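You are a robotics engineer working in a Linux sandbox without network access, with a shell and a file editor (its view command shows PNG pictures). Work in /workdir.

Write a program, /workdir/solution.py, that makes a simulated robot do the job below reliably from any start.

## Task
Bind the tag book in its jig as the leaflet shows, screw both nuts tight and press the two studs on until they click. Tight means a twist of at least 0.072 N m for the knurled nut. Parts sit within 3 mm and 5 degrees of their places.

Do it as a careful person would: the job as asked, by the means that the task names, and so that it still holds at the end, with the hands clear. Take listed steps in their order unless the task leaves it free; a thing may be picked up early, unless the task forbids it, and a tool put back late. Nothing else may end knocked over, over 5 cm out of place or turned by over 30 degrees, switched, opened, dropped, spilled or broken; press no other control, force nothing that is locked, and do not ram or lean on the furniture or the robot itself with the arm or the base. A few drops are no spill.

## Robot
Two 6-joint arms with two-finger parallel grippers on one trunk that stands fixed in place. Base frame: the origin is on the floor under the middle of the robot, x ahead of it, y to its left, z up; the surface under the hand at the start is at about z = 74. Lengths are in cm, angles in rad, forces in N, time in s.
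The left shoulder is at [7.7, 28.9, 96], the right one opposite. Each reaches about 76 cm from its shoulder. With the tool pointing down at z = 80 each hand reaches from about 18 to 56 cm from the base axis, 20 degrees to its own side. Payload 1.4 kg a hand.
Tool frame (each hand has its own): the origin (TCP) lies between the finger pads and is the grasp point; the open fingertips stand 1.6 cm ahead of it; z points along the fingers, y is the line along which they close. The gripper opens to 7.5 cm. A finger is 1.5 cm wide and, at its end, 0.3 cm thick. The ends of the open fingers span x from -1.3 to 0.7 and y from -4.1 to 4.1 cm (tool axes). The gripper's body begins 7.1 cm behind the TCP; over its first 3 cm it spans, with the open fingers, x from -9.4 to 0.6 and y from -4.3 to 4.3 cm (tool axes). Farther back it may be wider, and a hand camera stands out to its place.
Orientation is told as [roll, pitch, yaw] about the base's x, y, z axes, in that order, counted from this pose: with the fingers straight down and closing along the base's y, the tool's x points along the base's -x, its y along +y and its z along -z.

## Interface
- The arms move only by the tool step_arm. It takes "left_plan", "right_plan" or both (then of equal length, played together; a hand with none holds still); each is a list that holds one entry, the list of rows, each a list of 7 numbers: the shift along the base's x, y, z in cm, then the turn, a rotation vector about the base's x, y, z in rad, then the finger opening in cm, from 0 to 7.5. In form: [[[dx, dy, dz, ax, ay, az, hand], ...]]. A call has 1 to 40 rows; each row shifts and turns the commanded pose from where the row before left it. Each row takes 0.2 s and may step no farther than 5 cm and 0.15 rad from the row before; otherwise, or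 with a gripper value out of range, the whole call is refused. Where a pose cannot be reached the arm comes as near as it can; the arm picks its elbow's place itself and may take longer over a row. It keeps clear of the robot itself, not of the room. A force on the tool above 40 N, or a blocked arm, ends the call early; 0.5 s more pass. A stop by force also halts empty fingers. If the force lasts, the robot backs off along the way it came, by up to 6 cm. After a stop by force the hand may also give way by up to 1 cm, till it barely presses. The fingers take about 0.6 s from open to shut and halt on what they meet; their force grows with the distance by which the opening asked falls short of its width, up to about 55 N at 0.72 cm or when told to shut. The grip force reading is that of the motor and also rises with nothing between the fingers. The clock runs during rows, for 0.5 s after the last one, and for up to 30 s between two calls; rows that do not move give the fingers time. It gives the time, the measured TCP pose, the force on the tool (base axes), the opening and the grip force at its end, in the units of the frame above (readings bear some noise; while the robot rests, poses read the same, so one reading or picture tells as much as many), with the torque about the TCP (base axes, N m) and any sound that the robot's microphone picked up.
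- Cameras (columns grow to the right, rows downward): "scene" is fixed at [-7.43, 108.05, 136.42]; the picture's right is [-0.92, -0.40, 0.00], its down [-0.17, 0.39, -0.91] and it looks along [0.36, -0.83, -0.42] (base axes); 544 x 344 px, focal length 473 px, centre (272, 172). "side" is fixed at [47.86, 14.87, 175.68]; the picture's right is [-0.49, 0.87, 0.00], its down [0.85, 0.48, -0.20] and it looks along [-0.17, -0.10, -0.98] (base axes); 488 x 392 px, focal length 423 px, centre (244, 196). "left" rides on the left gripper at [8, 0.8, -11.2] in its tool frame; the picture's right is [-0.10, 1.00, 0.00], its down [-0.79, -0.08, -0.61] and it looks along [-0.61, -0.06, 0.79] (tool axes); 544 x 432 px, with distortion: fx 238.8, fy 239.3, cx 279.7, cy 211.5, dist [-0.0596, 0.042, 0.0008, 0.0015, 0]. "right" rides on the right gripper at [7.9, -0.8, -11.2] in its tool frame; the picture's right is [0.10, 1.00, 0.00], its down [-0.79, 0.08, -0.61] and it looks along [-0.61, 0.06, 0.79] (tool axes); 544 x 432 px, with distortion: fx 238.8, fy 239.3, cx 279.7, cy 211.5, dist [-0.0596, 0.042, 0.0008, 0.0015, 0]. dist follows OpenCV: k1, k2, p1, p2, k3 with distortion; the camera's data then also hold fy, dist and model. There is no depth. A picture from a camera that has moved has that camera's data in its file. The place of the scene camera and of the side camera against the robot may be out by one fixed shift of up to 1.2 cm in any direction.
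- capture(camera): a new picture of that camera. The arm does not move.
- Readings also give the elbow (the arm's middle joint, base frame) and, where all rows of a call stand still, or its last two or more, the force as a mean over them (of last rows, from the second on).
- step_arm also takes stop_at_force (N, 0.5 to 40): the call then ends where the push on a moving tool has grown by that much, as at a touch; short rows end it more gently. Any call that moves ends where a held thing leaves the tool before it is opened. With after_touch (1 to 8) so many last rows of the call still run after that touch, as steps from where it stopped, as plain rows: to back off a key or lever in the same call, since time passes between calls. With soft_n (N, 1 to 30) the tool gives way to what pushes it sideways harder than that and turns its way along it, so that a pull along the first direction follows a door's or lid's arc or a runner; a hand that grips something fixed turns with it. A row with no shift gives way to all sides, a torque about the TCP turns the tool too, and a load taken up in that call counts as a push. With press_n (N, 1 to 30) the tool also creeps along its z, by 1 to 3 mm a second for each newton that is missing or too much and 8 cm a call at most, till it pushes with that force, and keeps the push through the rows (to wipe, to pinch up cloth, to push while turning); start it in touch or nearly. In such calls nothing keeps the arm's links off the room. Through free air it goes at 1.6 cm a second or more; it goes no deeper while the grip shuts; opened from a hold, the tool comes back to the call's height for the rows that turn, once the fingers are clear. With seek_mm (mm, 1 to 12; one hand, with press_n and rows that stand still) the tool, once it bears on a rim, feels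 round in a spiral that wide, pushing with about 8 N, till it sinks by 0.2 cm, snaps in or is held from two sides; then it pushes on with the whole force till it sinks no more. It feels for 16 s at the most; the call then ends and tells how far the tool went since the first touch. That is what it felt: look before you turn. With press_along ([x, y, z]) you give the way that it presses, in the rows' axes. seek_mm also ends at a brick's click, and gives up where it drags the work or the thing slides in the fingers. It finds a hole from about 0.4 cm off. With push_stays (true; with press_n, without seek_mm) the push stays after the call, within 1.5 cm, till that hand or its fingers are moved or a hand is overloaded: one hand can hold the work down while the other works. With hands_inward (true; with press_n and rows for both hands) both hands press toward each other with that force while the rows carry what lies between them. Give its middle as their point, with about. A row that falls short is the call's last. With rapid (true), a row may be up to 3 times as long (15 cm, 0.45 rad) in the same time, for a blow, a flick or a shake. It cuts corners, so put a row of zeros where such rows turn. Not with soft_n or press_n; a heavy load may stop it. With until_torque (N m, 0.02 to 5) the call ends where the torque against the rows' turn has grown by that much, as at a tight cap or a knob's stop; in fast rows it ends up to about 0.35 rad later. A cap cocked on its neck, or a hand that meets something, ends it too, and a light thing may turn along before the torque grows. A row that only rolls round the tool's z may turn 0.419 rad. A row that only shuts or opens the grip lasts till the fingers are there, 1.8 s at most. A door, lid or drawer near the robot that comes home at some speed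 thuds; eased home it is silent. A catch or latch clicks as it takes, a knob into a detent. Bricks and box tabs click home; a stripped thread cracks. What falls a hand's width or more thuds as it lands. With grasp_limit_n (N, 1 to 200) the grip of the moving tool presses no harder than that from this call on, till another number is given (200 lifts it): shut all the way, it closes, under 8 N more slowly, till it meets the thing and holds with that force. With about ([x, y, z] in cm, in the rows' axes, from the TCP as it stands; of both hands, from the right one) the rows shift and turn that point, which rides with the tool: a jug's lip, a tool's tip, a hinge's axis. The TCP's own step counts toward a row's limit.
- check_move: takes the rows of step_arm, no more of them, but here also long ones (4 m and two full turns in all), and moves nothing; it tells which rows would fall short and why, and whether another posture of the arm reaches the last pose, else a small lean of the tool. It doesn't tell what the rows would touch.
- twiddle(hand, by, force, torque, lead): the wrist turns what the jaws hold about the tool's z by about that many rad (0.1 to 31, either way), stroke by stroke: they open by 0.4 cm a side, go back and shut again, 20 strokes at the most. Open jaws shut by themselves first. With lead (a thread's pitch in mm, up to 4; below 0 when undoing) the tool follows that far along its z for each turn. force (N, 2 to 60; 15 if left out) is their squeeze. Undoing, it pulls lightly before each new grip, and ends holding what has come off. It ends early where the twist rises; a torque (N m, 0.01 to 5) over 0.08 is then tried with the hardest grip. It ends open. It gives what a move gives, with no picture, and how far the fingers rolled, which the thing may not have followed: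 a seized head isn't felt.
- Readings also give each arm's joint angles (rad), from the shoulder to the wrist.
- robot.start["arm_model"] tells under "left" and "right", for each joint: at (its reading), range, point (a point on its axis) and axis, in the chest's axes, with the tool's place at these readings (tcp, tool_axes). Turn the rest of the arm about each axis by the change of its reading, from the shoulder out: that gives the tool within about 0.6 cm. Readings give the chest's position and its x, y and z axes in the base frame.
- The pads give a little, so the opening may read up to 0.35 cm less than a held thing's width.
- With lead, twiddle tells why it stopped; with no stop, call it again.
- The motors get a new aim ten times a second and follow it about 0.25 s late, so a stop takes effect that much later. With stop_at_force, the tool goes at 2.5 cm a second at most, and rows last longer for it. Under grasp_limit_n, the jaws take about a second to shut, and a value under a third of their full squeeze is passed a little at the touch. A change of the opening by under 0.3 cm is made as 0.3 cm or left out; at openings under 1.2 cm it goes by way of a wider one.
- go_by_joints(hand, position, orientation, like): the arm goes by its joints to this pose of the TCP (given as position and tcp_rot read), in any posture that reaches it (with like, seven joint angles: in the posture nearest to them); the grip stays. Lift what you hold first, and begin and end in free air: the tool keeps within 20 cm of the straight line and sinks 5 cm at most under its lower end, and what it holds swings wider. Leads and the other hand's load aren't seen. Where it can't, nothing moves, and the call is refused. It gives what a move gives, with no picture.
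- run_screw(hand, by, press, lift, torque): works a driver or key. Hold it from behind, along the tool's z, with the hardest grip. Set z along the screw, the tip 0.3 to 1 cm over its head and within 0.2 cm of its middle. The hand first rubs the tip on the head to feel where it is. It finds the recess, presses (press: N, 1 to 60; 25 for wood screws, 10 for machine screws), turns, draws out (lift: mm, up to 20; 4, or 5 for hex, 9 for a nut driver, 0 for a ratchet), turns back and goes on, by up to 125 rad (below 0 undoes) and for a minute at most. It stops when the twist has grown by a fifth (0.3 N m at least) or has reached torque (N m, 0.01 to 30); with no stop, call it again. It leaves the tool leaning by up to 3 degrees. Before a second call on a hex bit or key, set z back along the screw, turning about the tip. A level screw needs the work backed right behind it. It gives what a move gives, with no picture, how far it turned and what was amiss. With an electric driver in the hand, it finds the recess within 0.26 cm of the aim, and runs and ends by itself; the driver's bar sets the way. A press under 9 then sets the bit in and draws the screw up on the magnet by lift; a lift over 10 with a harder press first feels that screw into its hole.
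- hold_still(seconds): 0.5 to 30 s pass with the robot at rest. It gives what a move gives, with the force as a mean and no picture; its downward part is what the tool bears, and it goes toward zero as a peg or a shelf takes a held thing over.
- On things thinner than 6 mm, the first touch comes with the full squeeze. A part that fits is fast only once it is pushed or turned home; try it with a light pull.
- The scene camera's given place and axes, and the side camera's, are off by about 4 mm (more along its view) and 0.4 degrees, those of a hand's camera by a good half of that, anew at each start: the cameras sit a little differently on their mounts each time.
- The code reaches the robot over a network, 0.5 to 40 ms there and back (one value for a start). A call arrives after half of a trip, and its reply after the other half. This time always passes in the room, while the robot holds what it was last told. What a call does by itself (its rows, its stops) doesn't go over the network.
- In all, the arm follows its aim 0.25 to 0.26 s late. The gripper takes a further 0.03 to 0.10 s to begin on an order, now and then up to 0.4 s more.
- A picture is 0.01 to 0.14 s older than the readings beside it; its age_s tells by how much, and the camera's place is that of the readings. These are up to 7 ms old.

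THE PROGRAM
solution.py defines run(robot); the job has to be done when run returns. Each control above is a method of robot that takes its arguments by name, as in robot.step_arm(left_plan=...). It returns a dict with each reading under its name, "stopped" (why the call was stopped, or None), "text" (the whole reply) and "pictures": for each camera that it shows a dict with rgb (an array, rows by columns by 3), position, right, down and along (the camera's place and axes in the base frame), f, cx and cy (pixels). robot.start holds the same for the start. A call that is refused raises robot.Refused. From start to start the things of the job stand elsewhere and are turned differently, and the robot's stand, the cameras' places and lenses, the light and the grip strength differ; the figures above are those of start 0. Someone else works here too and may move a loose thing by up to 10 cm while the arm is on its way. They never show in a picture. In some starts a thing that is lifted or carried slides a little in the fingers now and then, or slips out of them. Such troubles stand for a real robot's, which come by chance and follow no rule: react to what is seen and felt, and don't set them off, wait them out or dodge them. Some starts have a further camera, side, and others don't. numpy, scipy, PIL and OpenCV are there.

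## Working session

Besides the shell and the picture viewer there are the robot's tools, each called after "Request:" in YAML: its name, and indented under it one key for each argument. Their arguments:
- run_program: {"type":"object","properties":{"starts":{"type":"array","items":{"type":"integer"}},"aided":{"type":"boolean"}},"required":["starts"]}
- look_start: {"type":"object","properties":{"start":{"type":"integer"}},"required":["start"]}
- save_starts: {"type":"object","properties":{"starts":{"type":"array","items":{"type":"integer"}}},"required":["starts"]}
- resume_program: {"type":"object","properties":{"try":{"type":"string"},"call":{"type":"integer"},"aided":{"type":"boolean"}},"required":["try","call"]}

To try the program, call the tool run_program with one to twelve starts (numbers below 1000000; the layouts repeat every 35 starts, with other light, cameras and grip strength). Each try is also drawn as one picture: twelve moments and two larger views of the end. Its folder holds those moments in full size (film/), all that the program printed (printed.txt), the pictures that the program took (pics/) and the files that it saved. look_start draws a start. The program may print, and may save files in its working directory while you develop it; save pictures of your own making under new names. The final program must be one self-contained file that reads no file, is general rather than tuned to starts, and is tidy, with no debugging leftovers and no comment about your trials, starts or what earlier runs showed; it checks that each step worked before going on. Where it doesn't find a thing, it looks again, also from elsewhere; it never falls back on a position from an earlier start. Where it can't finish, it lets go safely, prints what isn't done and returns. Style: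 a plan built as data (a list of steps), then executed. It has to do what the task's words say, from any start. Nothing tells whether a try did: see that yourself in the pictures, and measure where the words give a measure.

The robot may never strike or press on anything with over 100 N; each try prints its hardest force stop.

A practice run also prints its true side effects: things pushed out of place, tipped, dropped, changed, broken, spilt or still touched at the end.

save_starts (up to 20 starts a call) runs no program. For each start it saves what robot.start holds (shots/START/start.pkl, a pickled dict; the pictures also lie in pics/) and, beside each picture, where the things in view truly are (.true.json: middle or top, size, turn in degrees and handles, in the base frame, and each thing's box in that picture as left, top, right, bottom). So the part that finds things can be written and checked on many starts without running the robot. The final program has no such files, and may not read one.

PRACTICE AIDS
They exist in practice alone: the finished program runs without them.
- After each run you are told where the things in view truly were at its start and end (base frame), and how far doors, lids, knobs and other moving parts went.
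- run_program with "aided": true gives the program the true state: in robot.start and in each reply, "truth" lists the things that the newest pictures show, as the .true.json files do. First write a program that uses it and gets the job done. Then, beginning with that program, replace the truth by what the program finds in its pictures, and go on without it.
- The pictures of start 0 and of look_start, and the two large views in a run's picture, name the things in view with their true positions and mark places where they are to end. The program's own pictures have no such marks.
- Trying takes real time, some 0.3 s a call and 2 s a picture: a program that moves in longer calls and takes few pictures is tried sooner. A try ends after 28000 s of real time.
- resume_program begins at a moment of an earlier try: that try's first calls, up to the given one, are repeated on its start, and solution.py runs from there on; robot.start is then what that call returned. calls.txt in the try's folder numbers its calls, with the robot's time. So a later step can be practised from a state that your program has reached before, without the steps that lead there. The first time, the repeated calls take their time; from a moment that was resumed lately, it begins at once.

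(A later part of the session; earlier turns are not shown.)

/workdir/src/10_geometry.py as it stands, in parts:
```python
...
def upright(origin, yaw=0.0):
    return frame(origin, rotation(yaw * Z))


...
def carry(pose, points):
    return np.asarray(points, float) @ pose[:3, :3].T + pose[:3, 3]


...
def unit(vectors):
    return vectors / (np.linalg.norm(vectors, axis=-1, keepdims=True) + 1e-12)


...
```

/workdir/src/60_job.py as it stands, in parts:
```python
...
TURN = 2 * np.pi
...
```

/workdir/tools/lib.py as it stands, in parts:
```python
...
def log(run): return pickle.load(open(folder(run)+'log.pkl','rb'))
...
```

```bash
cd /workdir; cat src/40_arm.py src/45_grasps.py; cat exp/dev.py; cat tools/n1.py
```

```text
# ---------------------------------------------------------------- arms

MOVING = [0, 1, 3, 4, 5, 6]                             # the joints that exist, out of the seven readings
FRICTION = np.array([6, 3.3, 13, 10, 12, 9]) * 1e-3     # how far its aim must lead a joint to move it
LOADED = np.array([0, 0.49, 0, 0, 0, 0]) * 1e-3         # and how much farther for each cm that the arm is stretched
SAG = np.array([0, -3, -2, -1, -1, 0]) * 1e-3           # the middle of that dead band
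BACKLASH = np.array([27, 5, 0, 0, 5, 10]) * 1e-4        # how far a link trails its motor
SPARE = np.array([0.1, 0.1, 0.2, 0.09, 0.1, 0.07])      # kept free at the ends of each joint's range
STRAIGHT_ELBOW = 0.5                                    # beyond this the arm's own steering is unsteady
STIFFNESS = np.array([100, 100, 100, 7, 7, 7])          # N m per rad of lead
FINEST = np.array([1, 1, 1, 1, 1.2, 3]) * 1e-3          # smaller turns are left out
WRIST, LIFT_AND_WRIST = [3, 4, 5], [1, 3, 4, 5]
LIFT = np.eye(6)[1]                                     # a turn of the shoulder that lowers the tool
GRAIN = 0.01 * np.r_[1, 1, 1, np.radians([1, 1, 1])]    # the robot rounds each row to this
OPEN = 7.5


class Interrupted(Exception):
    """A move ended early, or what was expected is not there."""


class Arm:
    """One arm, steered joint by joint so that friction and the errors of its readings can be allowed for."""

    def __init__(self, robot, side):
        self.robot, self.side = robot, side
        model = robot.start["arm_model"][side]
        chest = frame(robot.start["chest position"], np.array(robot.start["chest axes"]).T)
        self.zero, self.limits = np.array(model["at"])[MOVING], np.array(model["range"])[MOVING].T
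        self.limits[0, 2] = STRAIGHT_ELBOW
        self.points = carry(chest, np.array(model["point"])[MOVING])
        self.axes = unit(np.array(model["axis"])[MOVING] @ chest[:3, :3].T)
        self.rest = chest @ frame(model["tcp"], Rotation.from_matrix(np.array(model["tool_axes"]).T).as_matrix())
        self.offsets = np.zeros(6)                          # true joint angles less their readings
        self.shift = np.zeros(3)                            # what is then left of the error in the tool's place
        self.links = np.array(robot.start[side + "_joint angles"])[MOVING]      # the readings, less backlash
        self.wear = np.ones(6)                              # each joint's friction as a share of the usual
        self.clicks = 0
        self.read(robot.start)
        self.aim, self.grip = self.joints.copy(), OPEN
        self.owed = np.zeros(6)                             # what rounding has left out of the rows so far
        self.rubbing = 0.8                                  # N

    def forward(self, angles, rates=False):
        link, axes, points = frame(self.shift), [], []
        for axis, point, angle in zip(self.axes, self.points, angles - self.zero):
            axes.append(link[:3, :3] @ axis)
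            points.append(carry(link, point))
            turn = rotation(angle * axis)
            link = link @ frame(point - turn @ point, turn)
        pose = link @ self.rest
        return (pose, np.vstack([np.cross(axes, pose[:3, 3] - points).T, np.transpose(axes)])) if rates else pose

    def solve(self, pose, near=None):
        """The joint angles that come nearest to a pose. Out of reach, the tool's tilt gives way first."""
        angles = np.array([self.zero[0], 0.8, 1.2, 1.0, 1.57, 0.0] if near is None else near)
        least, greatest = self.limits + self.offsets + np.outer([1, -1], SPARE / 2)
        weights = np.array([1, 1, 1, 7, 7, 7])
        for _ in range(50):
            reached, rates = self.forward(angles, True)
            error, rates = difference(pose, reached) * weights, rates * weights[:, None]
            rates = rates * np.where(rates.T @ error > 0, angles < greatest, angles > least)
            step = np.linalg.solve(rates.T @ rates + (0.05 + 12 * np.linalg.norm(error)) * np.eye(6), rates.T @ error)
            angles = np.clip(angles + step, least, greatest)
            if np.abs(step).max() < 1e-4:
                break
        return angles

    def room(self, *poses):
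        """The least angle that any joint has to spare at these poses; under -0.1 the tool falls short of one."""
        least, angles = np.inf, None
        for pose in poses:
            angles = self.solve(pose, angles)
            read, miss = angles - self.offsets, np.linalg.norm(difference(pose, self.forward(angles)))
            spare = np.minimum(read - self.limits[0], self.limits[1] - read) - SPARE
            least = min(least, spare.min() if miss < 0.005 else -0.1 - miss)
        return least

    def read(self, reply):
        """Take in a reply; its pose sharpens its coarse joint readings."""
        pose = frame(reply[self.side + "_position"] + self.shift,
                     Rotation.from_euler("xyz", reply[self.side + "_tcp_rot"]).as_matrix() @ DOWN)
        coarse = np.array(reply[self.side + "_joint angles"])[MOVING]
        reached, rates = self.forward(coarse, True)
        weights = np.array([0.1, 0.1, 0.1, 1, 1, 1])
        rates, error = rates * weights[:, None], difference(pose, reached) * weights
        self.joints = coarse + np.linalg.solve(rates.T @ rates + np.eye(6), rates.T @ error)
        self.links = np.clip(self.links, self.joints - BACKLASH, self.joints + BACKLASH)
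        self.reply, self.opening = reply, reply[self.side + "_opening"]
        self.clicks += any(sound in str(reply.get("heard")) for sound in ("snap", "click"))

    @property
    def angles(self):
        return self.links + self.offsets

    @property
    def pose(self):
        return self.forward(self.angles)

    @property
    def twist(self):
        """The torque with which the wrist turns the tool clockwise."""
        return -self.pose[:3, 2] @ self.reply[self.side + "_ft_torque"]

    def friction(self, angles):
        return self.wear * (FRICTION + LOADED * abs(self.forward(angles, True)[1][2, 1]))

    def send(self, aims, grip=None, still=1, **options):
        """Command these motor angles one row after the other."""
        self.grip = self.grip if grip is None else grip
        poses, rows = [self.forward(aim) for aim in [self.aim, *aims]], []
        for before, after in zip(poses, poses[1:]):
            step = difference(after, before) + self.owed
            count = int(max(np.linalg.norm(step[:3]) / 4.9, np.linalg.norm(step[3:]) / 0.147)) + 1
            row = (step / count / GRAIN).round() * GRAIN
            self.owed = step - count * row
            rows += [[*row.tolist(), self.grip]] * count
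        rows += [[0, 0, 0, 0, 0, 0, self.grip]] * still
        self.aim = aims[-1] if len(aims) else self.aim
        for first in range(0, len(rows), 40):
            self.read(self.robot.step_arm(**{self.side + "_plan": [rows[first:first + 40]]}, **options))
            if self.reply["stopped"]:
                self.aim, self.owed = self.joints, np.zeros(6)
                raise Interrupted(f"the {self.side} arm stopped: {self.reply['stopped']}")

    def follow(self, path, grip=None, still=1, free=True, force=np.zeros(3), **options):
        """Lead the joints through these true angles. A long move in free air also teaches their friction."""
        began, way, aims = self.joints, np.zeros(6), []
        last = self.angles
        for angles in path:
            moves = np.abs(angles - last) > 4e-4
            way, last = np.where(moves, np.sign(angles - last), way), np.where(moves, angles, last)
            lead = SAG + way * (self.friction(angles) + BACKLASH) + self.leads_for(force, angles)
            aims.append(np.where(way, angles - self.offsets + lead, self.aim))
        self.send(aims, grip, still, **options)
        shown = self.wear * (self.aim - self.joints - SAG) * way / self.friction(self.angles)
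        self.wear += 0.08 * (np.clip(shown, 0.5, 1.5) - self.wear) * (way * (self.joints - began) > 0.02) * free

    def reach(self, pose, near=None):
        angles = self.solve(pose, near)
        if np.linalg.norm(difference(pose, self.forward(angles))[:3]) > 2:
            raise Interrupted(f"the {self.side} arm cannot reach {pose[:3, 3].round()}")
        return angles

    def shares(self, pose, turn, speed):
        """Shares of the way for each row of a move that starts and ends gently."""
        distance = np.linalg.norm(pose[:3, 3] - self.pose[:3, 3])
        count = int(1.5 * max(distance / speed, turn / 0.13)) + 2
        return (1 - np.cos(np.linspace(0, np.pi, count + 1)[1:])) / 2

    def slide(self, pose, speed=1.5, **options):
        """Move the tool along a straight line."""
        began, path = self.pose, [self.angles]
        for share in self.shares(pose, np.linalg.norm(difference(pose, began)[3:]), speed):
            path.append(self.reach(between(began, pose, share), path[-1]))
        self.follow(path[1:], **options)

    def swing(self, pose, speed=4.0, **options):
        """Move far by the joints, while the tool's height changes evenly."""
        first, last, path = self.angles, self.reach(pose), []
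        low, high = self.pose[2, 3], pose[2, 3]
        for share in self.shares(pose, np.abs(last - first).max(), speed):
            angles = first + share * (last - first)
            passed = self.forward(angles)
            path.append(self.solve(shifted(passed, (low + share * (high - low) - passed[2, 3]) * Z), angles))
        self.follow(path, **options)

    def fine_steps(self, pose, joints, height):
        """The turns of these joints that best take the tool to a pose; its tilt gives way."""
        weights = np.array([1, 1, height, 0.5, 0.5, 5])
        reached, rates = self.forward(self.angles, True)
        steps = np.zeros(6)
        steps[joints] = np.linalg.lstsq((rates * weights[:, None])[:, joints], difference(pose, reached) * weights,
                                        rcond=None)[0]
        return steps

    def step_by(self, steps):
        """One short step of the joints. Each is first loaded almost to where it starts to move."""
        steps = steps * (np.abs(steps) > FINEST)
        way = np.sign(steps)
        loaded = (self.aim - self.joints - SAG) * way
        primed = self.aim + way * np.maximum(0, 0.8 * self.friction(self.angles) - loaded)
        self.send([(self.aim + primed) / 2, primed, primed + 0.4 * steps, primed + 0.8 * steps], still=2)

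    def settle(self, pose, within=0.05, height=0.1, tries=8):
        """Creep up on a pose with the joints that move most finely."""
        for _ in range(tries):
            error = difference(pose, self.pose)
            level = abs(error[2]) < height
            if level and np.linalg.norm(error[[0, 1, 5]] * [1, 1, 4]) < within:
                return
            self.step_by(self.fine_steps(pose, WRIST, 0) if level else self.fine_steps(pose, LIFT_AND_WRIST, 0.5))

    def leads_for(self, force, angles):
        """How far their aims must lead the joints for the tool to push with this force."""
        return self.forward(angles, True)[1][:3].T @ force / 100 / STIFFNESS

    def bearing(self, pose, force):
        """Aims that press down with this force and draw the wrist toward the upright line through the pose."""
        lead = SAG + LIFT * self.friction(self.angles) + self.leads_for(force, self.angles)
        return self.joints + lead + self.fine_steps(pose, WRIST, 0)

    def bear(self, pose, force):
        aim = self.bearing(pose, force)
        self.send([(self.aim + aim) / 2, aim], still=2)

    def rub(self, pose, heading, push):
        """Bear down and rub once to and fro across the line through the pose; adapts the force to the swing."""
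        middle, way = self.bearing(pose, -push * Z), np.array([np.cos(heading), np.sin(heading), 0])
        stroke = self.leads_for(self.rubbing * way, self.angles) * [0, 0, 0, 1, 1, 1]
        stroke += self.friction(self.angles) * np.tanh(stroke / 0.007)
        self.send([middle + share * stroke for share in (0.5, 1, 1, 0, -0.5, -1, -1, 0)])
        swing = difference(pose, self.pose)[:3] @ way
        self.rubbing = np.clip(self.rubbing + 1.2 * (0.15 - max(swing, 0)), 0.3, 2)

    def relax(self):
        """Take the load off all joints."""
        self.send([self.joints + SAG], still=0)

    def landing(self, height):
        """Where the tool comes to this height if the lifting joint alone moves."""
        reached, rates = self.forward(self.angles, True)
        return self.forward(self.angles + LIFT * (height - reached[2, 3]) / rates[2, 1])

    def take_aim(self, pose, within=0.035, tries=10):
        """Turn the wrist till the lifting joint alone would land the tool on a pose. Gives the miss that is left."""
        for left in range(tries, -1, -1):
            miss = np.linalg.norm(difference(pose, self.landing(pose[2, 3]))[[0, 1, 5]] * [1, 1, 2])
            if miss < within * (2 - left / tries) or not left:
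                return miss
            self.step_by(self.fine_steps(pose, LIFT_AND_WRIST, 1) * [0, 0, 0, 1, 1, 1])

    def hoist(self, height):
        """Raise or lower the tool by the lifting joint alone; the other joints rest on their friction."""
        reached, rates = self.forward(self.angles, True)
        step = (height - reached[2, 3]) / rates[2, 1]
        loaded = self.joints + SAG + LIFT * np.sign(step) * self.friction(self.angles)
        shares = np.linspace(0, 1, 2 + int(abs(step) / 0.003))
        self.send([loaded + LIFT * share * step for share in shares], still=2)


# ---------------------------------------------------------------- grasps
# A grasp is the tool's pose in the frame of the part.

PAD = np.array([(x, 0, z) for x in np.arange(-2.5, 0.65, 0.1) for z in np.arange(-0.45, 1.6, 0.1)
                if x > -0.5 - 0.85 * (1.55 - z)])
HULL = np.array([(x, y, z) for x, z in ((9.8, -9.8), (11.3, -11.8)) for y in (-3, 0, 3)]           # the camera
                + [(x, y, -7.1) for x in (-9.4, -4.5, 0.6) for y in (-4.3, 0, 4.3)])                # the body


def pinch(kind, yaw, tilt, along=0.0):
    """The grasp that centres the pads on a part, this far along it. The angles are in degrees."""
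    axes = attitude(np.radians(yaw), np.radians(tilt))
    pad = PAD @ axes.T
    lift = (-0.2 if kind.height == SHEET else 0.25) - pad[:, 2].min()
    middle = pad[pad[:, 2] + lift < kind.height].mean(0)
    return frame([-middle[0], along - middle[1], lift], axes)


def fitting_grasps(kind):
    """The grasps in which a part can go into the book, the best first."""
    if kind.round:
        return [pinch(kind, 0, tilt) for tilt in range(-15, -50, -5)]
    return [pinch(kind, 90 * np.sign(tilt), tilt) for tilt in (-20, -25, -30, 20, 25, 30, -35, -40, 35, -45)]


def carrying_grasps(kind):
    """The grasps in which a part can be moved from one place on the table to another."""
    tilts = (-20, -25, -15, -30, -10, -35, -40, 0, 10, 20)
    if kind.round:
        return [pinch(kind, 0, tilt) for tilt in tilts]
    return [pinch(kind, yaw, tilt, kind.middle[1]) for tilt in tilts for yaw in (90, -90)]


def fingertip(pose):
    """The height of the fingers' lowest point."""
    return carry(pose, PAD)[:, 2].min()


# ---------------------------------------------------------------- dev only
import pickle, traceback, io, glob, time
np.set_printoptions(linewidth=200, suppress=True, precision=2)
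LOG = []; TAP = [None]
def note(kind_, **data): LOG.append(dict(kind=kind_, n=TAP[0].n, wall=time.time(), cpu=time.process_time(), **data))
def named(x): return next((k for k, v in globals().items() if v is x and k.isupper()), None)
class Tap:
    def __init__(s, robot): s.robot, s.start, s.Refused, s.n = robot, robot.start, robot.Refused, 0; TAP[0] = s
    def __getattr__(s, name):
        f = getattr(s.robot, name)
        def call(**kw):
            if s.n > MOST: raise RuntimeError('too long')
            r = f(**kw); s.n += 1
            note('call', name=name, kw=kw, r={k: v for k, v in r.items() if k not in ('pictures', 'text')},
                 cams={c: {k: v for k, v in p.items() if k != 'rgb'} for c, p in r.get('pictures', {}).items()})
            return r
        return call
def peek(hand):
    if 'truth' not in hand.robot.start or not PEEK: return None
    return [(t['name'], t['centre'], t['yaw'], t.get('tilt')) for t in hand.robot.capture(camera=hand.side).get('truth', []) if t['name'] == 'back cover' or (t['name'] == 'knurled nut' and t['centre'][2] > 78)]
_look, _fit, _loose, _peck, _adjust = Hand.look, Picture.fit, Picture.fit_loose, Hand.peck, Hand.adjust
def look(self):
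    P = _look(self); P.n, P.mount, P.opening = self.robot.n, self.mount, self.opening
    note('look', side=self.side, camera=P.camera, mount=self.mount, opening=self.opening, tint=self.table_tint, by=traceback.extract_stack()[-2].name); return P
def fit(self, shape, expected, spread, reach, others=(), tries=12):
    f = _fit(self, shape, expected, spread, reach, others, tries)
    if hasattr(self, 'n'):
        b = inverse(self.camera)
        note('fit', shape=named(shape), pose=b @ f.pose, guess=b @ expected, backed=f.backed, count=f.count, others=[(named(s), b @ p) for s, p in others], mount=self.mount, opening=self.opening, camera=self.camera, by=[fr.name for fr in traceback.extract_stack()[-6:-1] if fr.name[0] != '<' and fr.name not in ('loose', 'refit')][-2:]); LOG[-1]['n'] = self.n
    return f
def loose(self, kind, *a):
    f = _loose(self, kind, *a); LOG[-1].update(what=kind.name, alike=float(f.backed > 0)); return f
def peck(self, goal, depth, rubs, first=0):
    n = self.robot.n; ok = _peck(self, goal, depth, rubs, first)
    note('peck', what=self.load.name, ok=ok, calls=self.robot.n - n, miss=difference(self.pose, goal), rubs=sum(e['kind'] == 'rub' and e['n'] > n for e in LOG[-80:]), most=rubs); return ok
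_rub = Arm.rub
def rub(self, *a): z = self.pose[2, 3]; _rub(self, *a); note('rub', force=self.rubbing, z=z, goal=a[0][2, 3])
def adjust(self, views): r = _adjust(self, views); note('adjust', side=self.side, misfit=r, offsets=self.offsets, jig=self.jig); return r
Hand.look, Picture.fit, Picture.fit_loose, Hand.peck, Hand.adjust, Arm.rub = look, fit, loose, peck, adjust, rub
def freeze(job):
    class P(pickle.Pickler):
        def persistent_id(s, o): return 'robot' if o is TAP[0] else named(o) if isinstance(o, Kind) else None
        def reducer_override(s, o):
            if isinstance(o, (Job, Hand, Fit, Sighting)): return (dict, ([('cls', type(o).__name__)] + [(k, v) for k, v in o.__dict__.items() if k != 'reply'],))
            return NotImplemented
    b = io.BytesIO(); P(b).dump(job); return b.getvalue()
def thaw(blob):
    class U(pickle.Unpickler):
        def persistent_load(s, i): return TAP[0] if i == 'robot' else globals()[i]
    def build(o):
        if isinstance(o, dict) and 'cls' in o:
            x = object.__new__(globals()[o['cls']]); x.__dict__.update({k: build(v) for k, v in o.items() if k != 'cls'}); return x
        return type(o)(map(build, o)) if isinstance(o, (list, tuple)) else o
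    return build(U(io.BytesIO(blob)).load())
Job.hunts = 0
PEEK = True; RESUME = None; UNTIL = 99; MOST = 1300
def main(robot):
    first = 0
    if RESUME:
        first = RESUME[1]; job = thaw([e for e in pickle.load(open(glob.glob('/workdir/runs/%s*/log.pkl' % RESUME[0])[0], 'rb')) if e['kind'] == 'step' and e['index'] == first][0]['state'])
    else: job = Job(robot)
    for k, (text, action, *args) in list(enumerate(PLAN))[first:UNTIL]:
        note('step', index=k, text=text, state=freeze(job))
        if not job.attempt(text, action, args): break
    note('step', index=k + 1, text='end', state=freeze(job)); print('done', robot.n)
def run(robot):
    tap = Tap(robot); t = time.time()
    note('start', r={k: v for k, v in robot.start.items() if k != 'pictures'})
    try: main(tap)
    except Exception: note('error', text=traceback.format_exc()); print([e['text'] for e in LOG if e['kind'] == 'step'][-1:], tap.n, traceback.format_exc()[-300:])
    finally: print('%d s' % (time.time() - t)); pickle.dump(LOG, open('log.pkl', 'wb'))
from lib import *
np.set_printoptions(precision=1)
# per line_up of a round part: error of the estimated offset of the part from the post (along sight, across, up), mm
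for run in sys.argv[2:]:
    L=log(run); step=0; caps={e['n']:e for e in L if e['kind']=='call' and e['name']=='capture'}; out=[]; last=None; most=int(sys.argv[1])
    for e in L:
        if e['kind']=='step': step=e['index']; cnt=0
        if step<9: continue
        if e['kind']=='fit' and e['by'][-1]=='check_load': held=e['backed']
        if e['kind']=='fit' and e['shape'] in('COVER','BOOK') and e['by'][-1]=='line_up':
            C=e['camera']@e['pose']; N=e['camera']@e['others'][-1][1]; nm={9:'knurled nut',10:'knurled nut',11:'red rose stud',12:'blue jewel stud'}[step]
            loc=np.array({9:[1.9,0,.9],10:[-1.9,0,.9],11:[0,-5,.9],12:[0,-9.2,.9]}[step])
            T=caps[e['n']]['r'].get('truth',[]); n=[t for t in T if t['name']==nm]; c=[t for t in T if t['name']=='teal front cover']
            s=unit((N[:3,3]-e['camera'][:3,3])*[1,1,0]); A=np.array([s,np.cross(Z,s),Z]); est=A@(N[:3,3]-carry(C,loc))*10; true=np.zeros(3)*np.nan
            if n and c:
                n=max(n,key=lambda t:t['centre'][2]); c=c[0]; y=np.radians((c['yaw']+45)%90-45); post=carry(upright(c['centre'],y),(loc+[0,5.3,-.45]))
                true=A@(np.array(n['centre'])-n['size'][2]/2*Z-post)*10
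            last=(e['n'],est-true,e['backed'],held,np.degrees(np.arccos(-unit(N[:3,3]-e['camera'][:3,3])[2])),(N[:2,2]*1e3).round(),A)
        if e['kind']=='peck' and e['most']==0 and last:
            cnt+=1
            if cnt<=most or e['ok']: print(run,step,last[0],'err',last[1],'cover %.2f part %.2f ang %d'%last[2:5],last[5],e['ok'],(last[6]@e['miss'][:3]*10),(e['miss'][3:5]*1e3).round())
```

```bash
cd /workdir/tools; python ev.py 033:79 296 900 sits,peck,trouble,press,confirm,step | cut -c1-160 | head -70; cat lib.py; cat sn.py
```

```text
  296 SITS [1.6 0.5 1.2] False
  306 PECK nut False calls 8 rubs 3 [ -0.8   1.   -2.4 -15.1  22.5   0.7]
  307 SITS [-0.4 -0.4  1.2] False
  320 PECK nut False calls 11 rubs 3 [ -0.1   1.1  -2.6 -16.   25.    3.3]
  321 SITS [-1.5 -1.3  0.9] False
  327 PECK nut True calls 4 rubs 0 [ -0.8  -0.5  -3.1 -13.2   5.2   0.3]
  328 SITS [ 2.2 -0.5  0.6] False
  341 PECK nut False calls 11 rubs 3 [-0.8  0.3 -2.7 -3.   8.8 -0.2]
  342 SITS [-0.1 -0.7  0.7] False
  350 PECK nut True calls 4 rubs 0 [-1.4  0.4 -6.3  0.7  5.9 -4.7]
  351 SITS [-1.8  0.1 -3.3] True
  503 CONFIRM nut [ 0.  -0.1  0.3 -0.   0.   0. ] [0.99, 0.97]
== 503 screw the near nut tight
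  582 PECK nut True calls 7 rubs 0 [-0.7 -0.1 -3.5  3.6  2.4  1.6]
  583 SITS [-0.8 -0.2 -4.2] True
  684 CONFIRM nut [ 0.2 -0.1  0.4  0.   0.   0. ] [1.0, 1.0]
== 684 press on the rose stud
  756 PECK rose stud False calls 6 rubs 3 [ 0.6 -0.  -1.7  1.4 -1.   1.5]
  757 SITS [1.1 0.  1.2] False
  764 PECK rose stud False calls 5 rubs 3 [-0.4  0.5 -2.   5.5 -0.9 -0.3]
  765 SITS [0.8 0.1 1.1] False
  769 PECK rose stud True calls 2 rubs 0 [-1.  -0.6 -4.6 -0.1  4.8 -3.9]
  770 SITS [-2.4  0.1 -2.6] True
  771 press 6 None [-2. -1. -1.  1.  5. -3.]
  772 press 11 None [-2. -1. -2. -0.  5. -3.]
  773 press 15 None [-2. -1. -3. -1.  6. -3.]
  774 press 18 None [-2. -1. -4. -1.  6. -3.]
  775 press 21 snap [-3. -1. -6. -0.  7. -3.]
  780 CONFIRM rose stud [-0.2 -0.2  1.7 -0.   0.  -0. ] [0.96, 0.9]
== 780 press on the jewel stud
  805 PECK jewel stud True calls 4 rubs 0 [-0.6 -0.9 -4.  -2.1 17.2  1.1]
  806 SITS [-1.3 -0.4 -4.3] True
  807 press 6 None [-0. -1.  0. -2. 17.  1.]
  808 press 11 None [-1. -1. -1. -2. 18.  1.]
  809 press 15 snap [-1. -1. -3. -3. 19.  1.]
  814 CONFIRM jewel stud [ 0.2 -1.9  2.8  0.   0.   0. ] [0.99, 0.85]
== 814 take the hands clear
== 820 end
import glob,pickle,json,sys
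for f in sorted(glob.glob('/workdir/src/[0-8]*.py')): exec(compile(open(f).read(),f,'exec'))
np.set_printoptions(linewidth=200,suppress=True,precision=3)
def start(s): return pickle.load(open(f'/workdir/shots/{s}/start.pkl','rb'))
def truth(s):
    T={}
    for f in glob.glob(f'/workdir/shots/{s}/pics/*.true.json'):
        for t in json.load(open(f))['things']: T[(t['name'],tuple(t['centre']))]=t
    return list(T.values())
def campose(p): return frame(p['position'],Rotation.from_matrix(np.array([p['right'],p['down'],p['along']]).T).as_matrix())
def toolpose(r,h): return frame(r[h+'_position'],Rotation.from_euler('xyz',r[h+'_tcp_rot']).as_matrix()@DOWN)
def overlay(pic,items,box=None,s=4):
    box=box or (0,0,pic.width,pic.height)
    im=pic.rgb.copy(); im[pic.blind>0]+=[25,0,0]
    im=cv2.resize(np.clip(im,0,255).astype(np.uint8)[box[1]:box[3],box[0]:box[2],::-1],None,fx=s,fy=s,interpolation=cv2.INTER_CUBIC)
    for k,it in enumerate(items):
        uv=it if isinstance(it,np.ndarray) else pic.outline(*it)[1]
        for u in uv: cv2.circle(im,tuple(np.round((u-box[:2]+0.5)*s-0.5).astype(int).tolist()),1,[(0,255,0),(255,0,255),(255,255,0),(0,0,255)][k%4],-1)
    return im
def grid(ims,cols,out):
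    H=max(i.shape[0] for i in ims);W=max(i.shape[1] for i in ims)
    ims=[cv2.copyMakeBorder(i,0,H-i.shape[0],0,W-i.shape[1],0) for i in ims]
    while len(ims)%cols: ims.append(ims[0]*0)
    cv2.imwrite(out,np.vstack([np.hstack(ims[i:i+cols]) for i in range(0,len(ims),cols)]))
class Fake:
    def __init__(s,st): s.start=st
def folder(run): return glob.glob('/workdir/runs/%s/'%(run.replace(':','_start') if ':' in run else run+'*'))[0]
def log(run): return pickle.load(open(folder(run)+'log.pkl','rb'))
def pictures(run,L=None):
    """call number -> Picture"""
    L=L or log(run); d=folder(run); out={}
    caps=[e for e in L if e['kind']=='call' and e['name']=='capture']
    fs=sorted(f for f in glob.glob(d+'pics/*.png') if not f.split('/')[-1].startswith('000'))
    fs.sort(key=lambda f:int(f.split('/')[-1].split('_')[0]))
    fs=fs[len(fs)-len(caps):]
    return {e['n']:(f,e['cams'][e['kw']['camera']]) for e,f in zip(caps,fs)}
def load(pic,mount=None,opening=None):
    P=Picture(dict(pic[1],rgb=cv2.imread(pic[0])[:,:,::-1].copy()))
    if mount is not None: P.blank_gripper(mount,opening)
    return P
def showfit(pics,e,s=4,half=90):
    P=load(pics[e['n']],e['mount'],e['opening']); it=(globals()[e['shape']],e['pose'],[(globals()[a],b) for a,b in e['others']])
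    uv=P.outline(*it)[1]; c=((uv.min(0)+uv.max(0))/2).astype(int) if len(uv) else np.array([272,216]); c=np.clip(c,half,[P.width-half,P.height-half])
    im=overlay(P,[it],(c[0]-half,c[1]-half,c[0]+half,c[1]+half),s)[::-1,::-1].copy()
    cv2.putText(im,'%d %s %.2f'%(e['n'],e['shape'],e['backed']),(3,16),0,0.55,(0,0,255),2); return im
import io
def state(run,index):
    L=log(run); blob=[e for e in L if e['kind']=='step' and e['index']==index][0]['state']
    class U(pickle.Unpickler):
        def persistent_load(s,i): return None if i=='robot' else globals()[i]
    def build(o):
        if isinstance(o,dict) and 'cls' in o:
            x=object.__new__(globals()[o['cls']]); x.__dict__.update({k:build(v) for k,v in o.items() if k!='cls'}); x.__dict__.setdefault('shift',np.zeros(3)); [x.__dict__.setdefault(k,v) for k,v in dict(clicks=0,wear=np.ones(6),owed=np.zeros(6)).items()]; return x
        return type(o)(map(build,o)) if isinstance(o,(list,tuple)) else o
    return build(U(io.BytesIO(blob)).load())
from lib import *
# sn.py run scale half cols n:SHAPE[:k] ... fits by call number
L=log(sys.argv[1]); pics=pictures(sys.argv[1],L); ims=[]
for a in sys.argv[5:]:
    p=a.split(':'); F=[e for e in L if e['kind']=='fit' and e['n']==int(p[0]) and e['shape']==p[1]]
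    e=F[int(p[2])] if len(p)>2 else max(F,key=lambda e:e['backed'])
    ims.append(showfit(pics,e,float(sys.argv[2]),int(sys.argv[3])))
grid(ims,int(sys.argv[4]),'../v/a.png')
```

```bash
cd /workdir/tools; cat > n1.py <<'EOF'
from lib import *
np.set_printoptions(precision=1)
# per line_up of a round part: estimated and true offset of the part from the post (along sight, across, up), mm
for run in sys.argv[2:]:
    L=log(run); step=0; caps={e['n']:e for e in L if e['kind']=='call' and e['name']=='capture'}; out=[]; last=None; most=int(sys.argv[1])
    for e in L:
        if e['kind']=='step': step=e['index']; cnt=0
        if step<9: continue
        if e['kind']=='fit' and e['by'][-1]=='check_load': held=e['backed']
        if e['kind']=='fit' and e['shape'] in('COVER','BOOK') and e['by'][-1]=='line_up':
            C=e['camera']@e['pose']; N=e['camera']@e['others'][-1][1]; nm={9:'knurled nut',10:'knurled nut',11:'red rose stud',12:'blue jewel stud'}[step]
            loc=np.array({9:[1.9,0,.9],10:[-1.9,0,.9],11:[0,-5,.9],12:[0,-9.2,.9]}[step])
            T=caps[e['n']]['r'].get('truth',[]); n=[t for t in T if t['name']==nm]; c=[t for t in T if t['name']=='teal front cover']
            s=unit((N[:3,3]-e['camera'][:3,3])*[1,1,0]); A=np.array([s,np.cross(Z,s),Z]); est=A@(N[:3,3]-carry(C,loc))*10; true=np.zeros(3)*np.nan; tl=None
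            if n and c:
                n=max(n,key=lambda t:t['centre'][2]); c=c[0]; y=np.radians((c['yaw']+45)%90-45); post=carry(upright(c['centre'],y),(loc+[0,5.3,-.45]))
                true=A@(np.array(n['centre'])-n['size'][2]/2*Z-post)*10; tl=(n.get('tilt'),c.get('tilt'),c['centre'][2])
            last=(e['n'],est,true,est-true,e['backed'],held,np.degrees(np.arccos(-unit(N[:3,3]-e['camera'][:3,3])[2])),tl)
        if e['kind'] in('peck','sits') and last:
            cnt+=e['kind']=='peck'
            if cnt<=most: print(run if cnt==1 else '',step,e['kind'],last[0],'est',last[1],'true',last[2],'err',last[3],'%.2f %.2f %d'%last[4:7],last[7])
EOF
python n1.py 30 033:79 | cut -c1-170
```

```text
033:79 9 peck 24 est [-0.4  1.   4.4] true [0.9 1.5 4. ] err [-1.3 -0.4  0.4] 0.93 0.81 74 (2, 0, 80.3)
033:79 9 sits 35 est [0.1 0.1 3.8] true [2.  0.6 3. ] err [-1.9 -0.5  0.8] 0.91 0.86 74 (1, 0, 80.3)
 9 peck 37 est [ 1.7 -1.   7.9] true [3.  0.8 8. ] err [-1.3 -1.8 -0.1] 0.90 0.76 75 (1, 0, 80.3)
 9 sits 42 est [ 0.5 -0.5  3.6] true [2.  0.6 3. ] err [-1.5 -1.1  0.6] 0.91 0.82 74 (1, 0, 80.3)
 9 peck 44 est [ 1.3 -0.7  7.3] true [ 3.1 -0.2  7. ] err [-1.9 -0.5  0.3] 0.92 0.91 75 (1, 0, 80.3)
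 9 sits 49 est [-1.9  0.1  1.7] true [0.  0.3 1. ] err [-1.9 -0.3  0.7] 0.92 0.91 74 (1, 0, 80.3)
 9 peck 51 est [-0.3 -1.1  9. ] true [1.  0.5 9. ] err [-1.4 -1.6 -0. ] 0.92 0.86 74 (1, 0, 80.3)
 9 sits 61 est [ 1.  -0.1  3.8] true [ 3.1 -0.2  3. ] err [-2.1  0.1  0.8] 0.90 0.78 75 (1, 0, 80.3)
 9 peck 63 est [ 2.7 -1.1  8.2] true [ 4.1 -0.1  8. ] err [-1.5 -1.   0.2] 0.93 0.78 75 (1, 0, 80.3)
 9 sits 68 est [ 1.  -0.7  3.6] true [ 3.1 -0.2  3. ] err [-2.1 -0.5  0.6] 0.90 0.73 74 (1, 0, 80.3)
 9 peck 72 est [-1.9 -0.1  7.2] true [-1.   0.2  7. ] err [-0.9 -0.4  0.2] 0.92 0.86 75 (1, 0, 80.3)
 9 sits 83 est [-3.8 -0.7  3.6] true [-2.   0.1  3. ] err [-1.8 -0.8  0.6] 0.90 0.77 74 (1, 0, 80.3)
 9 peck 87 est [2.7 0.5 8.2] true [3.8 1.9 8. ] err [-1.1 -1.4  0.2] 0.90 0.95 74 (1, 0, 80.3)
 9 sits 98 est [3.5 0.7 3.6] true [5.  1.1 3. ] err [-1.5 -0.4  0.6] 0.91 0.82 74 (1, 0, 80.3)
 9 peck 102 est [-0.5  1.5  5.3] true [0.7 2.5 5. ] err [-1.3 -0.9  0.3] 0.93 0.78 74 (1, 0, 80.3)
 9 sits 108 est [0.6 0.6 3.4] true [0.9 1.5 3. ] err [-0.3 -0.9  0.4] 0.93 0.77 74 (1, 0, 80.3)
 9 peck 110 est [ 1.7 -0.3  7.8] true [2.  0.6 8. ] err [-0.3 -0.9 -0.2] 0.89 0.76 75 (1, 0, 80.3)
 9 sits 116 est [ 0.6 -1.4  3.3] true [ 1.2 -0.5  3. ] err [-0.6 -0.9  0.3] 0.94 0.86 74 (0, 0, 80.3)
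 9 peck 153 est [-1.1  2.7  5.7] true [0.7 2.5 5. ] err [-1.8  0.2  0.7] 0.91 0.78 74 (1, 0, 80.3)
 9 sits 161 est [0.1 0.2 3.9] true [ 2.2 -0.3  3. ] err [-2.1  0.5  0.9] 0.92 0.83 74 (1, 0, 80.3)
 9 peck 163 est [ 1.1 -0.1  5.4] true [ 2.2 -0.4  5. ] err [-1.1  0.2  0.4] 0.90 0.78 74 (2, 0, 80.3)
 9 sits 169 est [ 0.3 -0.3  3.6] true [ 1.2 -0.5  3. ] err [-0.9  0.2  0.6] 0.90 0.83 74 (2, 0, 80.3)
 9 peck 171 est [ 2.  -1.   9.7] true [ 3.3 -1.2 10. ] err [-1.2  0.2 -0.3] 0.90 0.83 75 (2, 0, 80.3)
 9 sits 182 est [-1.7 -1.2  3.8] true [ 0.3 -1.6  3. ] err [-2.1  0.5  0.8] 0.91 0.87 73 (2, 0, 80.3)
 9 peck 184 est [-0.  -2.1  8.1] true [ 1.3 -1.5  8. ] err [-1.3 -0.6  0.1] 0.92 0.91 74 (2, 0, 80.3)
 9 sits 189 est [ 2.2 -0.4  3.6] true [ 3.1 -0.2  3. ] err [-0.9 -0.2  0.6] 0.93 0.78 74 (2, 0, 80.3)
 9 peck 191 est [ 3.3 -0.7  8.3] true [ 4.3 -1.1  8. ] err [-1.   0.4  0.3] 0.91 0.74 75 (2, 0, 80.3)
 9 sits 197 est [0.2 0.2 3.6] true [1.  0.5 3. ] err [-0.8 -0.3  0.6] 0.92 0.83 74 (1, 0, 80.3)
 9 peck 199 est [ 1.1 -0.2  8.6] true [ 2.1 -0.4  8. ] err [-1.   0.1  0.6] 0.90 0.74 75 (2, 0, 80.3)
 9 sits 207 est [-2.8 -0.5  3.6] true [-1.8 -0.9  3. ] err [-1.   0.4  0.6] 0.92 0.83 73 (1, 0, 80.3)
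 9 peck 211 est [ 3.4 -1.1  7.7] true [ 4.3 -1.1  8. ] err [-0.8 -0.1 -0.3] 0.91 0.91 74 (1, 0, 80.3)
 9 sits 220 est [4.2 0.6 3.4] true [5. 1. 3.] err [-0.8 -0.4  0.4] 0.91 0.78 74 (0, 0, 80.3)
 9 peck 224 est [-1.4  2.6  5.5] true [0.7 2.5 5. ] err [-2.2  0.1  0.5] 0.91 0.78 74 (0, 0, 80.3)
 9 sits 233 est [0.8 1.6 3.8] true [3.  0.8 3. ] err [-2.2  0.9  0.8] 0.89 0.83 74 (1, 0, 80.3)
 9 peck 235 est [2.3 1.4 8.2] true [4.  0.9 8. ] err [-1.7  0.5  0.2] 0.89 0.78 75 (1, 0, 80.3)
 9 sits 241 est [ 1.4 -2.9  3.5] true [ 2.4 -2.3  3. ] err [-1.1 -0.5  0.5] 0.90 0.70 74 (2, 0, 80.3)
 9 peck 280 est [-0.7  3.6  4.7] true [1.6 3.6 3. ] err [-2.2  0.   1.7] 0.87 0.73 68 (2, 0, 80.3)
 9 sits 296 est [1.5 0.7 4.2] true [4. 1. 3.] err [-2.5 -0.3  1.2] 0.86 0.82 69 (0, 0, 80.3)
 9 peck 298 est [1.5 0.7 4.5] true [4. 1. 3.] err [-2.5 -0.3  1.5] 0.85 0.77 69 (0, 0, 80.3)
 9 sits 307 est [-0.4 -0.4  4.2] true [ 1.2 -0.5  3. ] err [-1.6  0.1  1.2] 0.86 0.77 68 (1, 0, 80.3)
 9 peck 309 est [0.8 0.  8.8] true [ 3.3 -1.2  8. ] err [-2.5  1.2  0.8] 0.89 0.74 69 (1, 0, 80.3)
 9 sits 321 est [-1.5 -1.3  3.9] true [ 0.3 -1.6  3. ] err [-1.8  0.3  0.9] 0.86 0.73 68 (1, 0, 80.3)
 9 peck 323 est [ 0.1 -1.5  7.4] true [ 1.5 -2.5  7. ] err [-1.4  1.   0.4] 0.89 0.77 69 (1, 0, 80.3)
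 9 sits 328 est [ 2.2 -0.3  3.6] true [ 3.3 -1.2  3. ] err [-1.1  0.9  0.6] 0.88 0.82 69 (1, 0, 80.3)
 9 peck 330 est [ 3.9 -1.4 11.2] true [ 5.4 -1.9 11. ] err [-1.5  0.5  0.2] 0.89 0.73 70 (1, 0, 80.3)
 9 sits 342 est [-0.1 -0.7  3.7] true [ 1.2 -0.5  3. ] err [-1.3 -0.2  0.7] 0.90 0.68 69 (0, 0, 80.3)
 9 peck 346 est [-4.6  2.   4.8] true [-2.2  2.   4. ] err [-2.3 -0.1  0.8] 0.91 0.68 69 (0, 0, 80.3)
 9 sits 351 est [-1.8 -0.1 -0.3] true [-0.  0. -1.] err [-1.8 -0.1  0.7] 0.92 0.86 69 (0, 0, 80.3)
033:79 10 peck 575 est [1.3 0.  6.7] true [1.  0.1 7. ] err [ 0.3 -0.  -0.3] 0.92 0.86 65 (1, 0, 80.3)
033:79 10 sits 583 est [-0.7 -0.2 -1.2] true [-1.  -0.1 -1. ] err [ 0.3 -0.1 -0.2] 0.93 0.95 64 (1, 0, 80.4)
033:79 11 peck 750 est [-0.9  0.2  2.2] true [1.4 0.3 1. ] err [-2.3 -0.2  1.2] 0.91 0.90 56 (1, 0, 80.3)
033:79 11 sits 757 est [ 1.1 -0.   1.2] true [2.8 0.6 0. ] err [-1.7 -0.7  1.2] 0.88 0.86 57 (1, 0, 80.3)
 11 peck 759 est [1.8 0.  5.6] true [3.6 0.1 4. ] err [-1.9 -0.1  1.6] 0.90 0.95 57 (1, 0, 80.3)
 11 sits 765 est [0.8 0.1 1.1] true [2.8 0.6 0. ] err [-2.  -0.5  1.1] 0.91 0.95 57 (1, 0, 80.3)
 11 peck 767 est [ 2.2 -0.2  6.1] true [3.6 0.1 5. ] err [-1.5 -0.2  1.1] 0.90 0.90 58 (1, 0, 80.3)
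 11 sits 770 est [-2.4  0.2 -2.6] true [-0.8  0.5 -4. ] err [-1.6 -0.3  1.4] 0.89 0.82 56 (1, 0, 80.3)
033:79 12 peck 801 est [ 0.1 -0.8  6.1] true [ 0.7 -1.5  5.5] err [-0.6  0.8  0.6] 0.88 0.83 52 (0, 0, 80.3)
033:79 12 sits 806 est [-1.3 -0.3 -4.3] true [-0.2 -1.  -4.5] err [-1.1  0.7  0.2] 0.91 0.69 51 (1, 0, 80.3)
```

```bash
cd /workdir/tools; python - <<'EOF'
from lib import *
np.set_printoptions(precision=1)
L=log('033:79')
for e in L:
    if e['kind']=='step': print('==',e['index'],e['n'])
    if e['kind']=='probe' and (e['truth'] or e['felt']>0): print(e['n'],'tw %.2f felt %.2f turns %.2f yaw %.2f'%(e['twist'],e['felt'],5.3-e['slack']/TURN,e['yaw']),e['miss'][:3]*10,[(t[0][:4],t[1],t[2],t[3]) for t in e['truth'] or []])
EOF
cat ../src/25_kinds.py | head -70; grep -n "POST_TOP\|PIN_TOP\|THREAD" ../src/20_shapes.py
```

```text
== 9 0
430 tw 0.05 felt 0.00 turns 4.37 yaw -1.39 [ 1.4  0.6 -3.2] [('knur', [58.9, 1.3, 81.0], 163.0, 0), ('back', [57.0, -4.0, 78.2], -90.0, 0)]
437 tw 0.10 felt 0.00 turns 4.65 yaw -1.39 [ 1.3  0.7 -3.7] [('knur', [58.8, 1.4, 81.0], 64.0, 0), ('back', [57.0, -3.9, 78.3], -90.0, 0)]
443 tw 0.10 felt 0.00 turns 4.93 yaw -1.39 [ 1.   0.5 -2.7] [('knur', [58.8, 1.4, 81.0], -36.0, 0), ('back', [57.0, -4.0, 78.3], -90.0, 0)]
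449 tw 0.13 felt 0.00 turns 5.21 yaw -1.39 [ 0.6  1.3 -3.5] [('knur', [58.8, 1.4, 81.0], -135.0, 0), ('back', [57.0, -4.0, 78.3], -90.0, 0)]
461 tw 0.10 felt 0.00 turns 5.48 yaw -1.39 [-2.3 -2.7 -3.2] [('knur', [58.8, 1.4, 81.0], 125.0, 1), ('back', [57.0, -4.0, 78.3], -89.0, 1)]
474 tw 0.08 felt 0.00 turns 5.74 yaw -1.24 [-4.1 -1.8 -4. ] [('knur', [58.8, 1.4, 80.9], 34.0, 0), ('back', [57.0, -4.0, 78.3], -89.0, 0)]
487 tw 0.08 felt 0.00 turns 5.99 yaw -1.24 [-3.9 -1.9 -4.5] [('knur', [58.8, 1.3, 80.9], -57.0, 0), ('back', [57.0, -4.0, 78.2], -89.0, 0)]
494 tw 0.14 felt 0.03 turns 6.09 yaw -0.24 [-4.9 -3.4 -0.9] []
495 tw 0.19 felt 0.11 turns 6.12 yaw -0.44 [-5.  -3.1 -0.9] []
497 tw 0.20 felt 0.20 turns 6.15 yaw -0.64 [-5.8 -2.6 -3.1] [('knur', [58.8, 1.3, 80.9], -109.0, 0), ('back', [56.9, -4.0, 78.3], -90.0, 0)]
== 10 503
645 tw 0.07 felt 0.00 turns 4.25 yaw -1.60 [ 2.3  1.1 -3. ] [('knur', [58.7, 1.4, 80.9], -108.0, 1), ('knur', [54.9, 1.4, 81.1], -108.0, 1), ('back', [56.9, -3.9, 78.3], -90.0, 1)]
651 tw 0.10 felt 0.00 turns 4.59 yaw -1.60 [ 2.3  0.8 -2.1] [('knur', [58.7, 1.4, 81.0], -108.0, 1), ('knur', [54.9, 1.4, 81.0], 132.0, 1), ('back', [56.9, -3.9, 78.3], -90.0, 1)]
657 tw 0.04 felt 0.00 turns 4.92 yaw -1.60 [ 2.5  1.  -2.3] [('knur', [58.7, 1.4, 80.9], -108.0, 0), ('knur', [54.9, 1.4, 81.0], 13.0, 0), ('back', [56.9, -3.9, 78.3], -90.0, 0)]
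663 tw 0.11 felt 0.00 turns 5.25 yaw -1.60 [ 2.3  1.1 -1.9] [('knur', [58.7, 1.4, 81.0], -108.0, 1), ('knur', [54.9, 1.4, 81.0], -107.0, 1), ('back', [56.9, -3.9, 78.3], -90.0, 1)]
672 tw 0.14 felt 0.03 turns 5.43 yaw -0.60 [-0.6  0.5 -1.6] []
673 tw 0.09 felt 0.01 turns 5.46 yaw -0.80 [-0.1  1.1 -1.8] []
674 tw 0.16 felt 0.06 turns 5.49 yaw -1.00 [ 0.7  1.  -2.2] []
675 tw 0.15 felt 0.10 turns 5.52 yaw -1.20 [ 1.2  1.  -2.7] []
676 tw 0.15 felt 0.14 turns 5.55 yaw -1.40 [ 2.4  1.1 -2.9] []
678 tw 0.21 felt 0.24 turns 5.59 yaw -1.60 [ 4.5  0.5 -3.2] [('knur', [58.9, 1.3, 80.9], -108.0, 0), ('knur', [55.1, 1.3, 80.9], 134.0, 0), ('back', [57.0, -4.0, 78.2], -90.0, 0)]
== 11 684
== 12 780
== 13 814
== 14 820


# ---------------------------------------------------------------- kinds of thing

CELL = 0.25                             # of the plan views in which things are looked for


def tints(rgb):
    """Redness, blueness and brightness, on scales that a change of light only shifts."""
    logs = np.log(np.maximum(rgb, 0) + 8.0)
    return np.stack([logs[..., 0] - logs[..., 1], logs[..., 2] - logs[..., 1], logs.mean(-1)], -1)


def disc(radius, y=0.0):
    return oval(0, y, 0, radius)[:, :2]


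class Kind:
    """A kind of thing. Its face is an outline seen from above, less a gap. Its tint, counted from the table's,
    lies in three ranges. sure is the share of its edges that a picture must back."""

    def __init__(self, name, shape, ranges, height, width, outline=None, gap=None, sure=0.76):
        self.name, self.shape, self.height, self.width, self.sure = name, shape, height, width, sure
        self.tint, self.leeway = np.mean(ranges, axis=1), np.ptp(ranges, axis=1) / 2
        self.round = outline is None
        self.outline, self.gap = disc(width / 2) if self.round else np.array(outline), gap
        self.middle = np.r_[(self.outline.min(0) + self.outline.max(0)) / 2, 0]
        self.radius = np.linalg.norm(self.outline - self.middle[:2], axis=1).max()
        cells = np.argwhere(self.stencil(0)[0])
        self.face = np.c_[(cells - cells.max(0) / 2 - cells.min(0) / 2) * CELL + self.middle[:2], [height] * len(cells)]

    def likeness(self, tint):
        """From 0 to 1, for the tints of single pixels."""
        return np.exp(-0.5 * (((tint - self.tint) / np.hypot(0.04, 0.65 * self.leeway)) ** 2).sum(-1))

    def stencil(self, yaw):
        """The cells of a plan view that the face covers, and those of a band round it."""
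        half = int(self.radius / CELL) + 5
        face = np.zeros((2 * half + 1, 2 * half + 1), np.uint8)
        for corners, value in ((self.outline, 1), (self.gap, 0)):
            if corners is not None:
                cells = (corners - self.middle[:2]) @ rotation(yaw * Z)[:2, :2].T / CELL + half
                cv2.fillPoly(face, [np.round(16 * cells[:, ::-1]).astype(np.int32)], value, shift=4)
        narrow, wide = (cv2.getStructuringElement(cv2.MORPH_ELLIPSE, (size, size)) for size in (3, 9))
        band = cv2.dilate(face, wide) - cv2.dilate(face, narrow)
        return cv2.erode(face, narrow).astype(np.float32), band.astype(np.float32)


def page(name, *ranges):
    return Kind(name, PAGE, ranges, SHEET, WIDTH, TAG, disc(1.1, -9.1))


BINDING_JIG = Kind("jig", JIG, [(-0.24, -0.03), (0.1, 0.32), (-1.0, -0.1)], 0, 9.2, JIG.solids[0].corners,
                   np.array(TAG), sure=0.5)
SPACER_BAR = Kind("spacer bar", SPACER, [(-0.02, 0.34), (-0.17, 0.26), (-2.1, -0.3)], BAR, WIDTH,
                  SPACER.solids[0].corners, sure=0.7)
PINK_PAGE = page("pink page", (0.13, 0.34), (0.16, 0.32), (-0.7, 0.45))
CREAM_PAGE = page("cream page", (-0.08, 0.03), (0.01, 0.1), (-0.6, 0.55))
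GOLD_PAGE = page("gold page", (0.04, 0.2), (-0.5, -0.22), (-1.0, 0.3))
FRONT_COVER = Kind("front cover", COVER, [(-0.88, -0.45), (0.08, 0.28), (-1.3, 0.1)], SHEET, WIDTH, TAG, sure=0.6)
KNURLED_NUT = Kind("nut", NUT, [(0.0, 0.24), (-0.65, -0.14), (-1.5, 0.25)], 1.14, 1.5, sure=0.7)
ROSE_STUD = Kind("rose stud", ROSE, [(0.45, 0.98), (0.04, 0.34), (-2.1, -0.5)], 0.92, 2.8, sure=0.45)
JEWEL_STUD = Kind("jewel stud", JEWEL, [(-0.45, -0.05), (0.35, 0.85), (-1.8, -0.05)], 1.1, 1.8, sure=0.45)
PARTS = [SPACER_BAR, PINK_PAGE, CREAM_PAGE, GOLD_PAGE, FRONT_COVER, KNURLED_NUT, ROSE_STUD, JEWEL_STUD]
120:POST_X, POST_TOP, THREAD = 1.9, 5.7, 0.9
122:MIDDLE_PIN, TIP_PIN, PIN_TOP = -5.0, -9.2, 0.9
138:            + [Drum(x, 0, 0.23, BACK, POST_TOP - 0.15, ("flanks",)) for x in (-POST_X, POST_X)],
```

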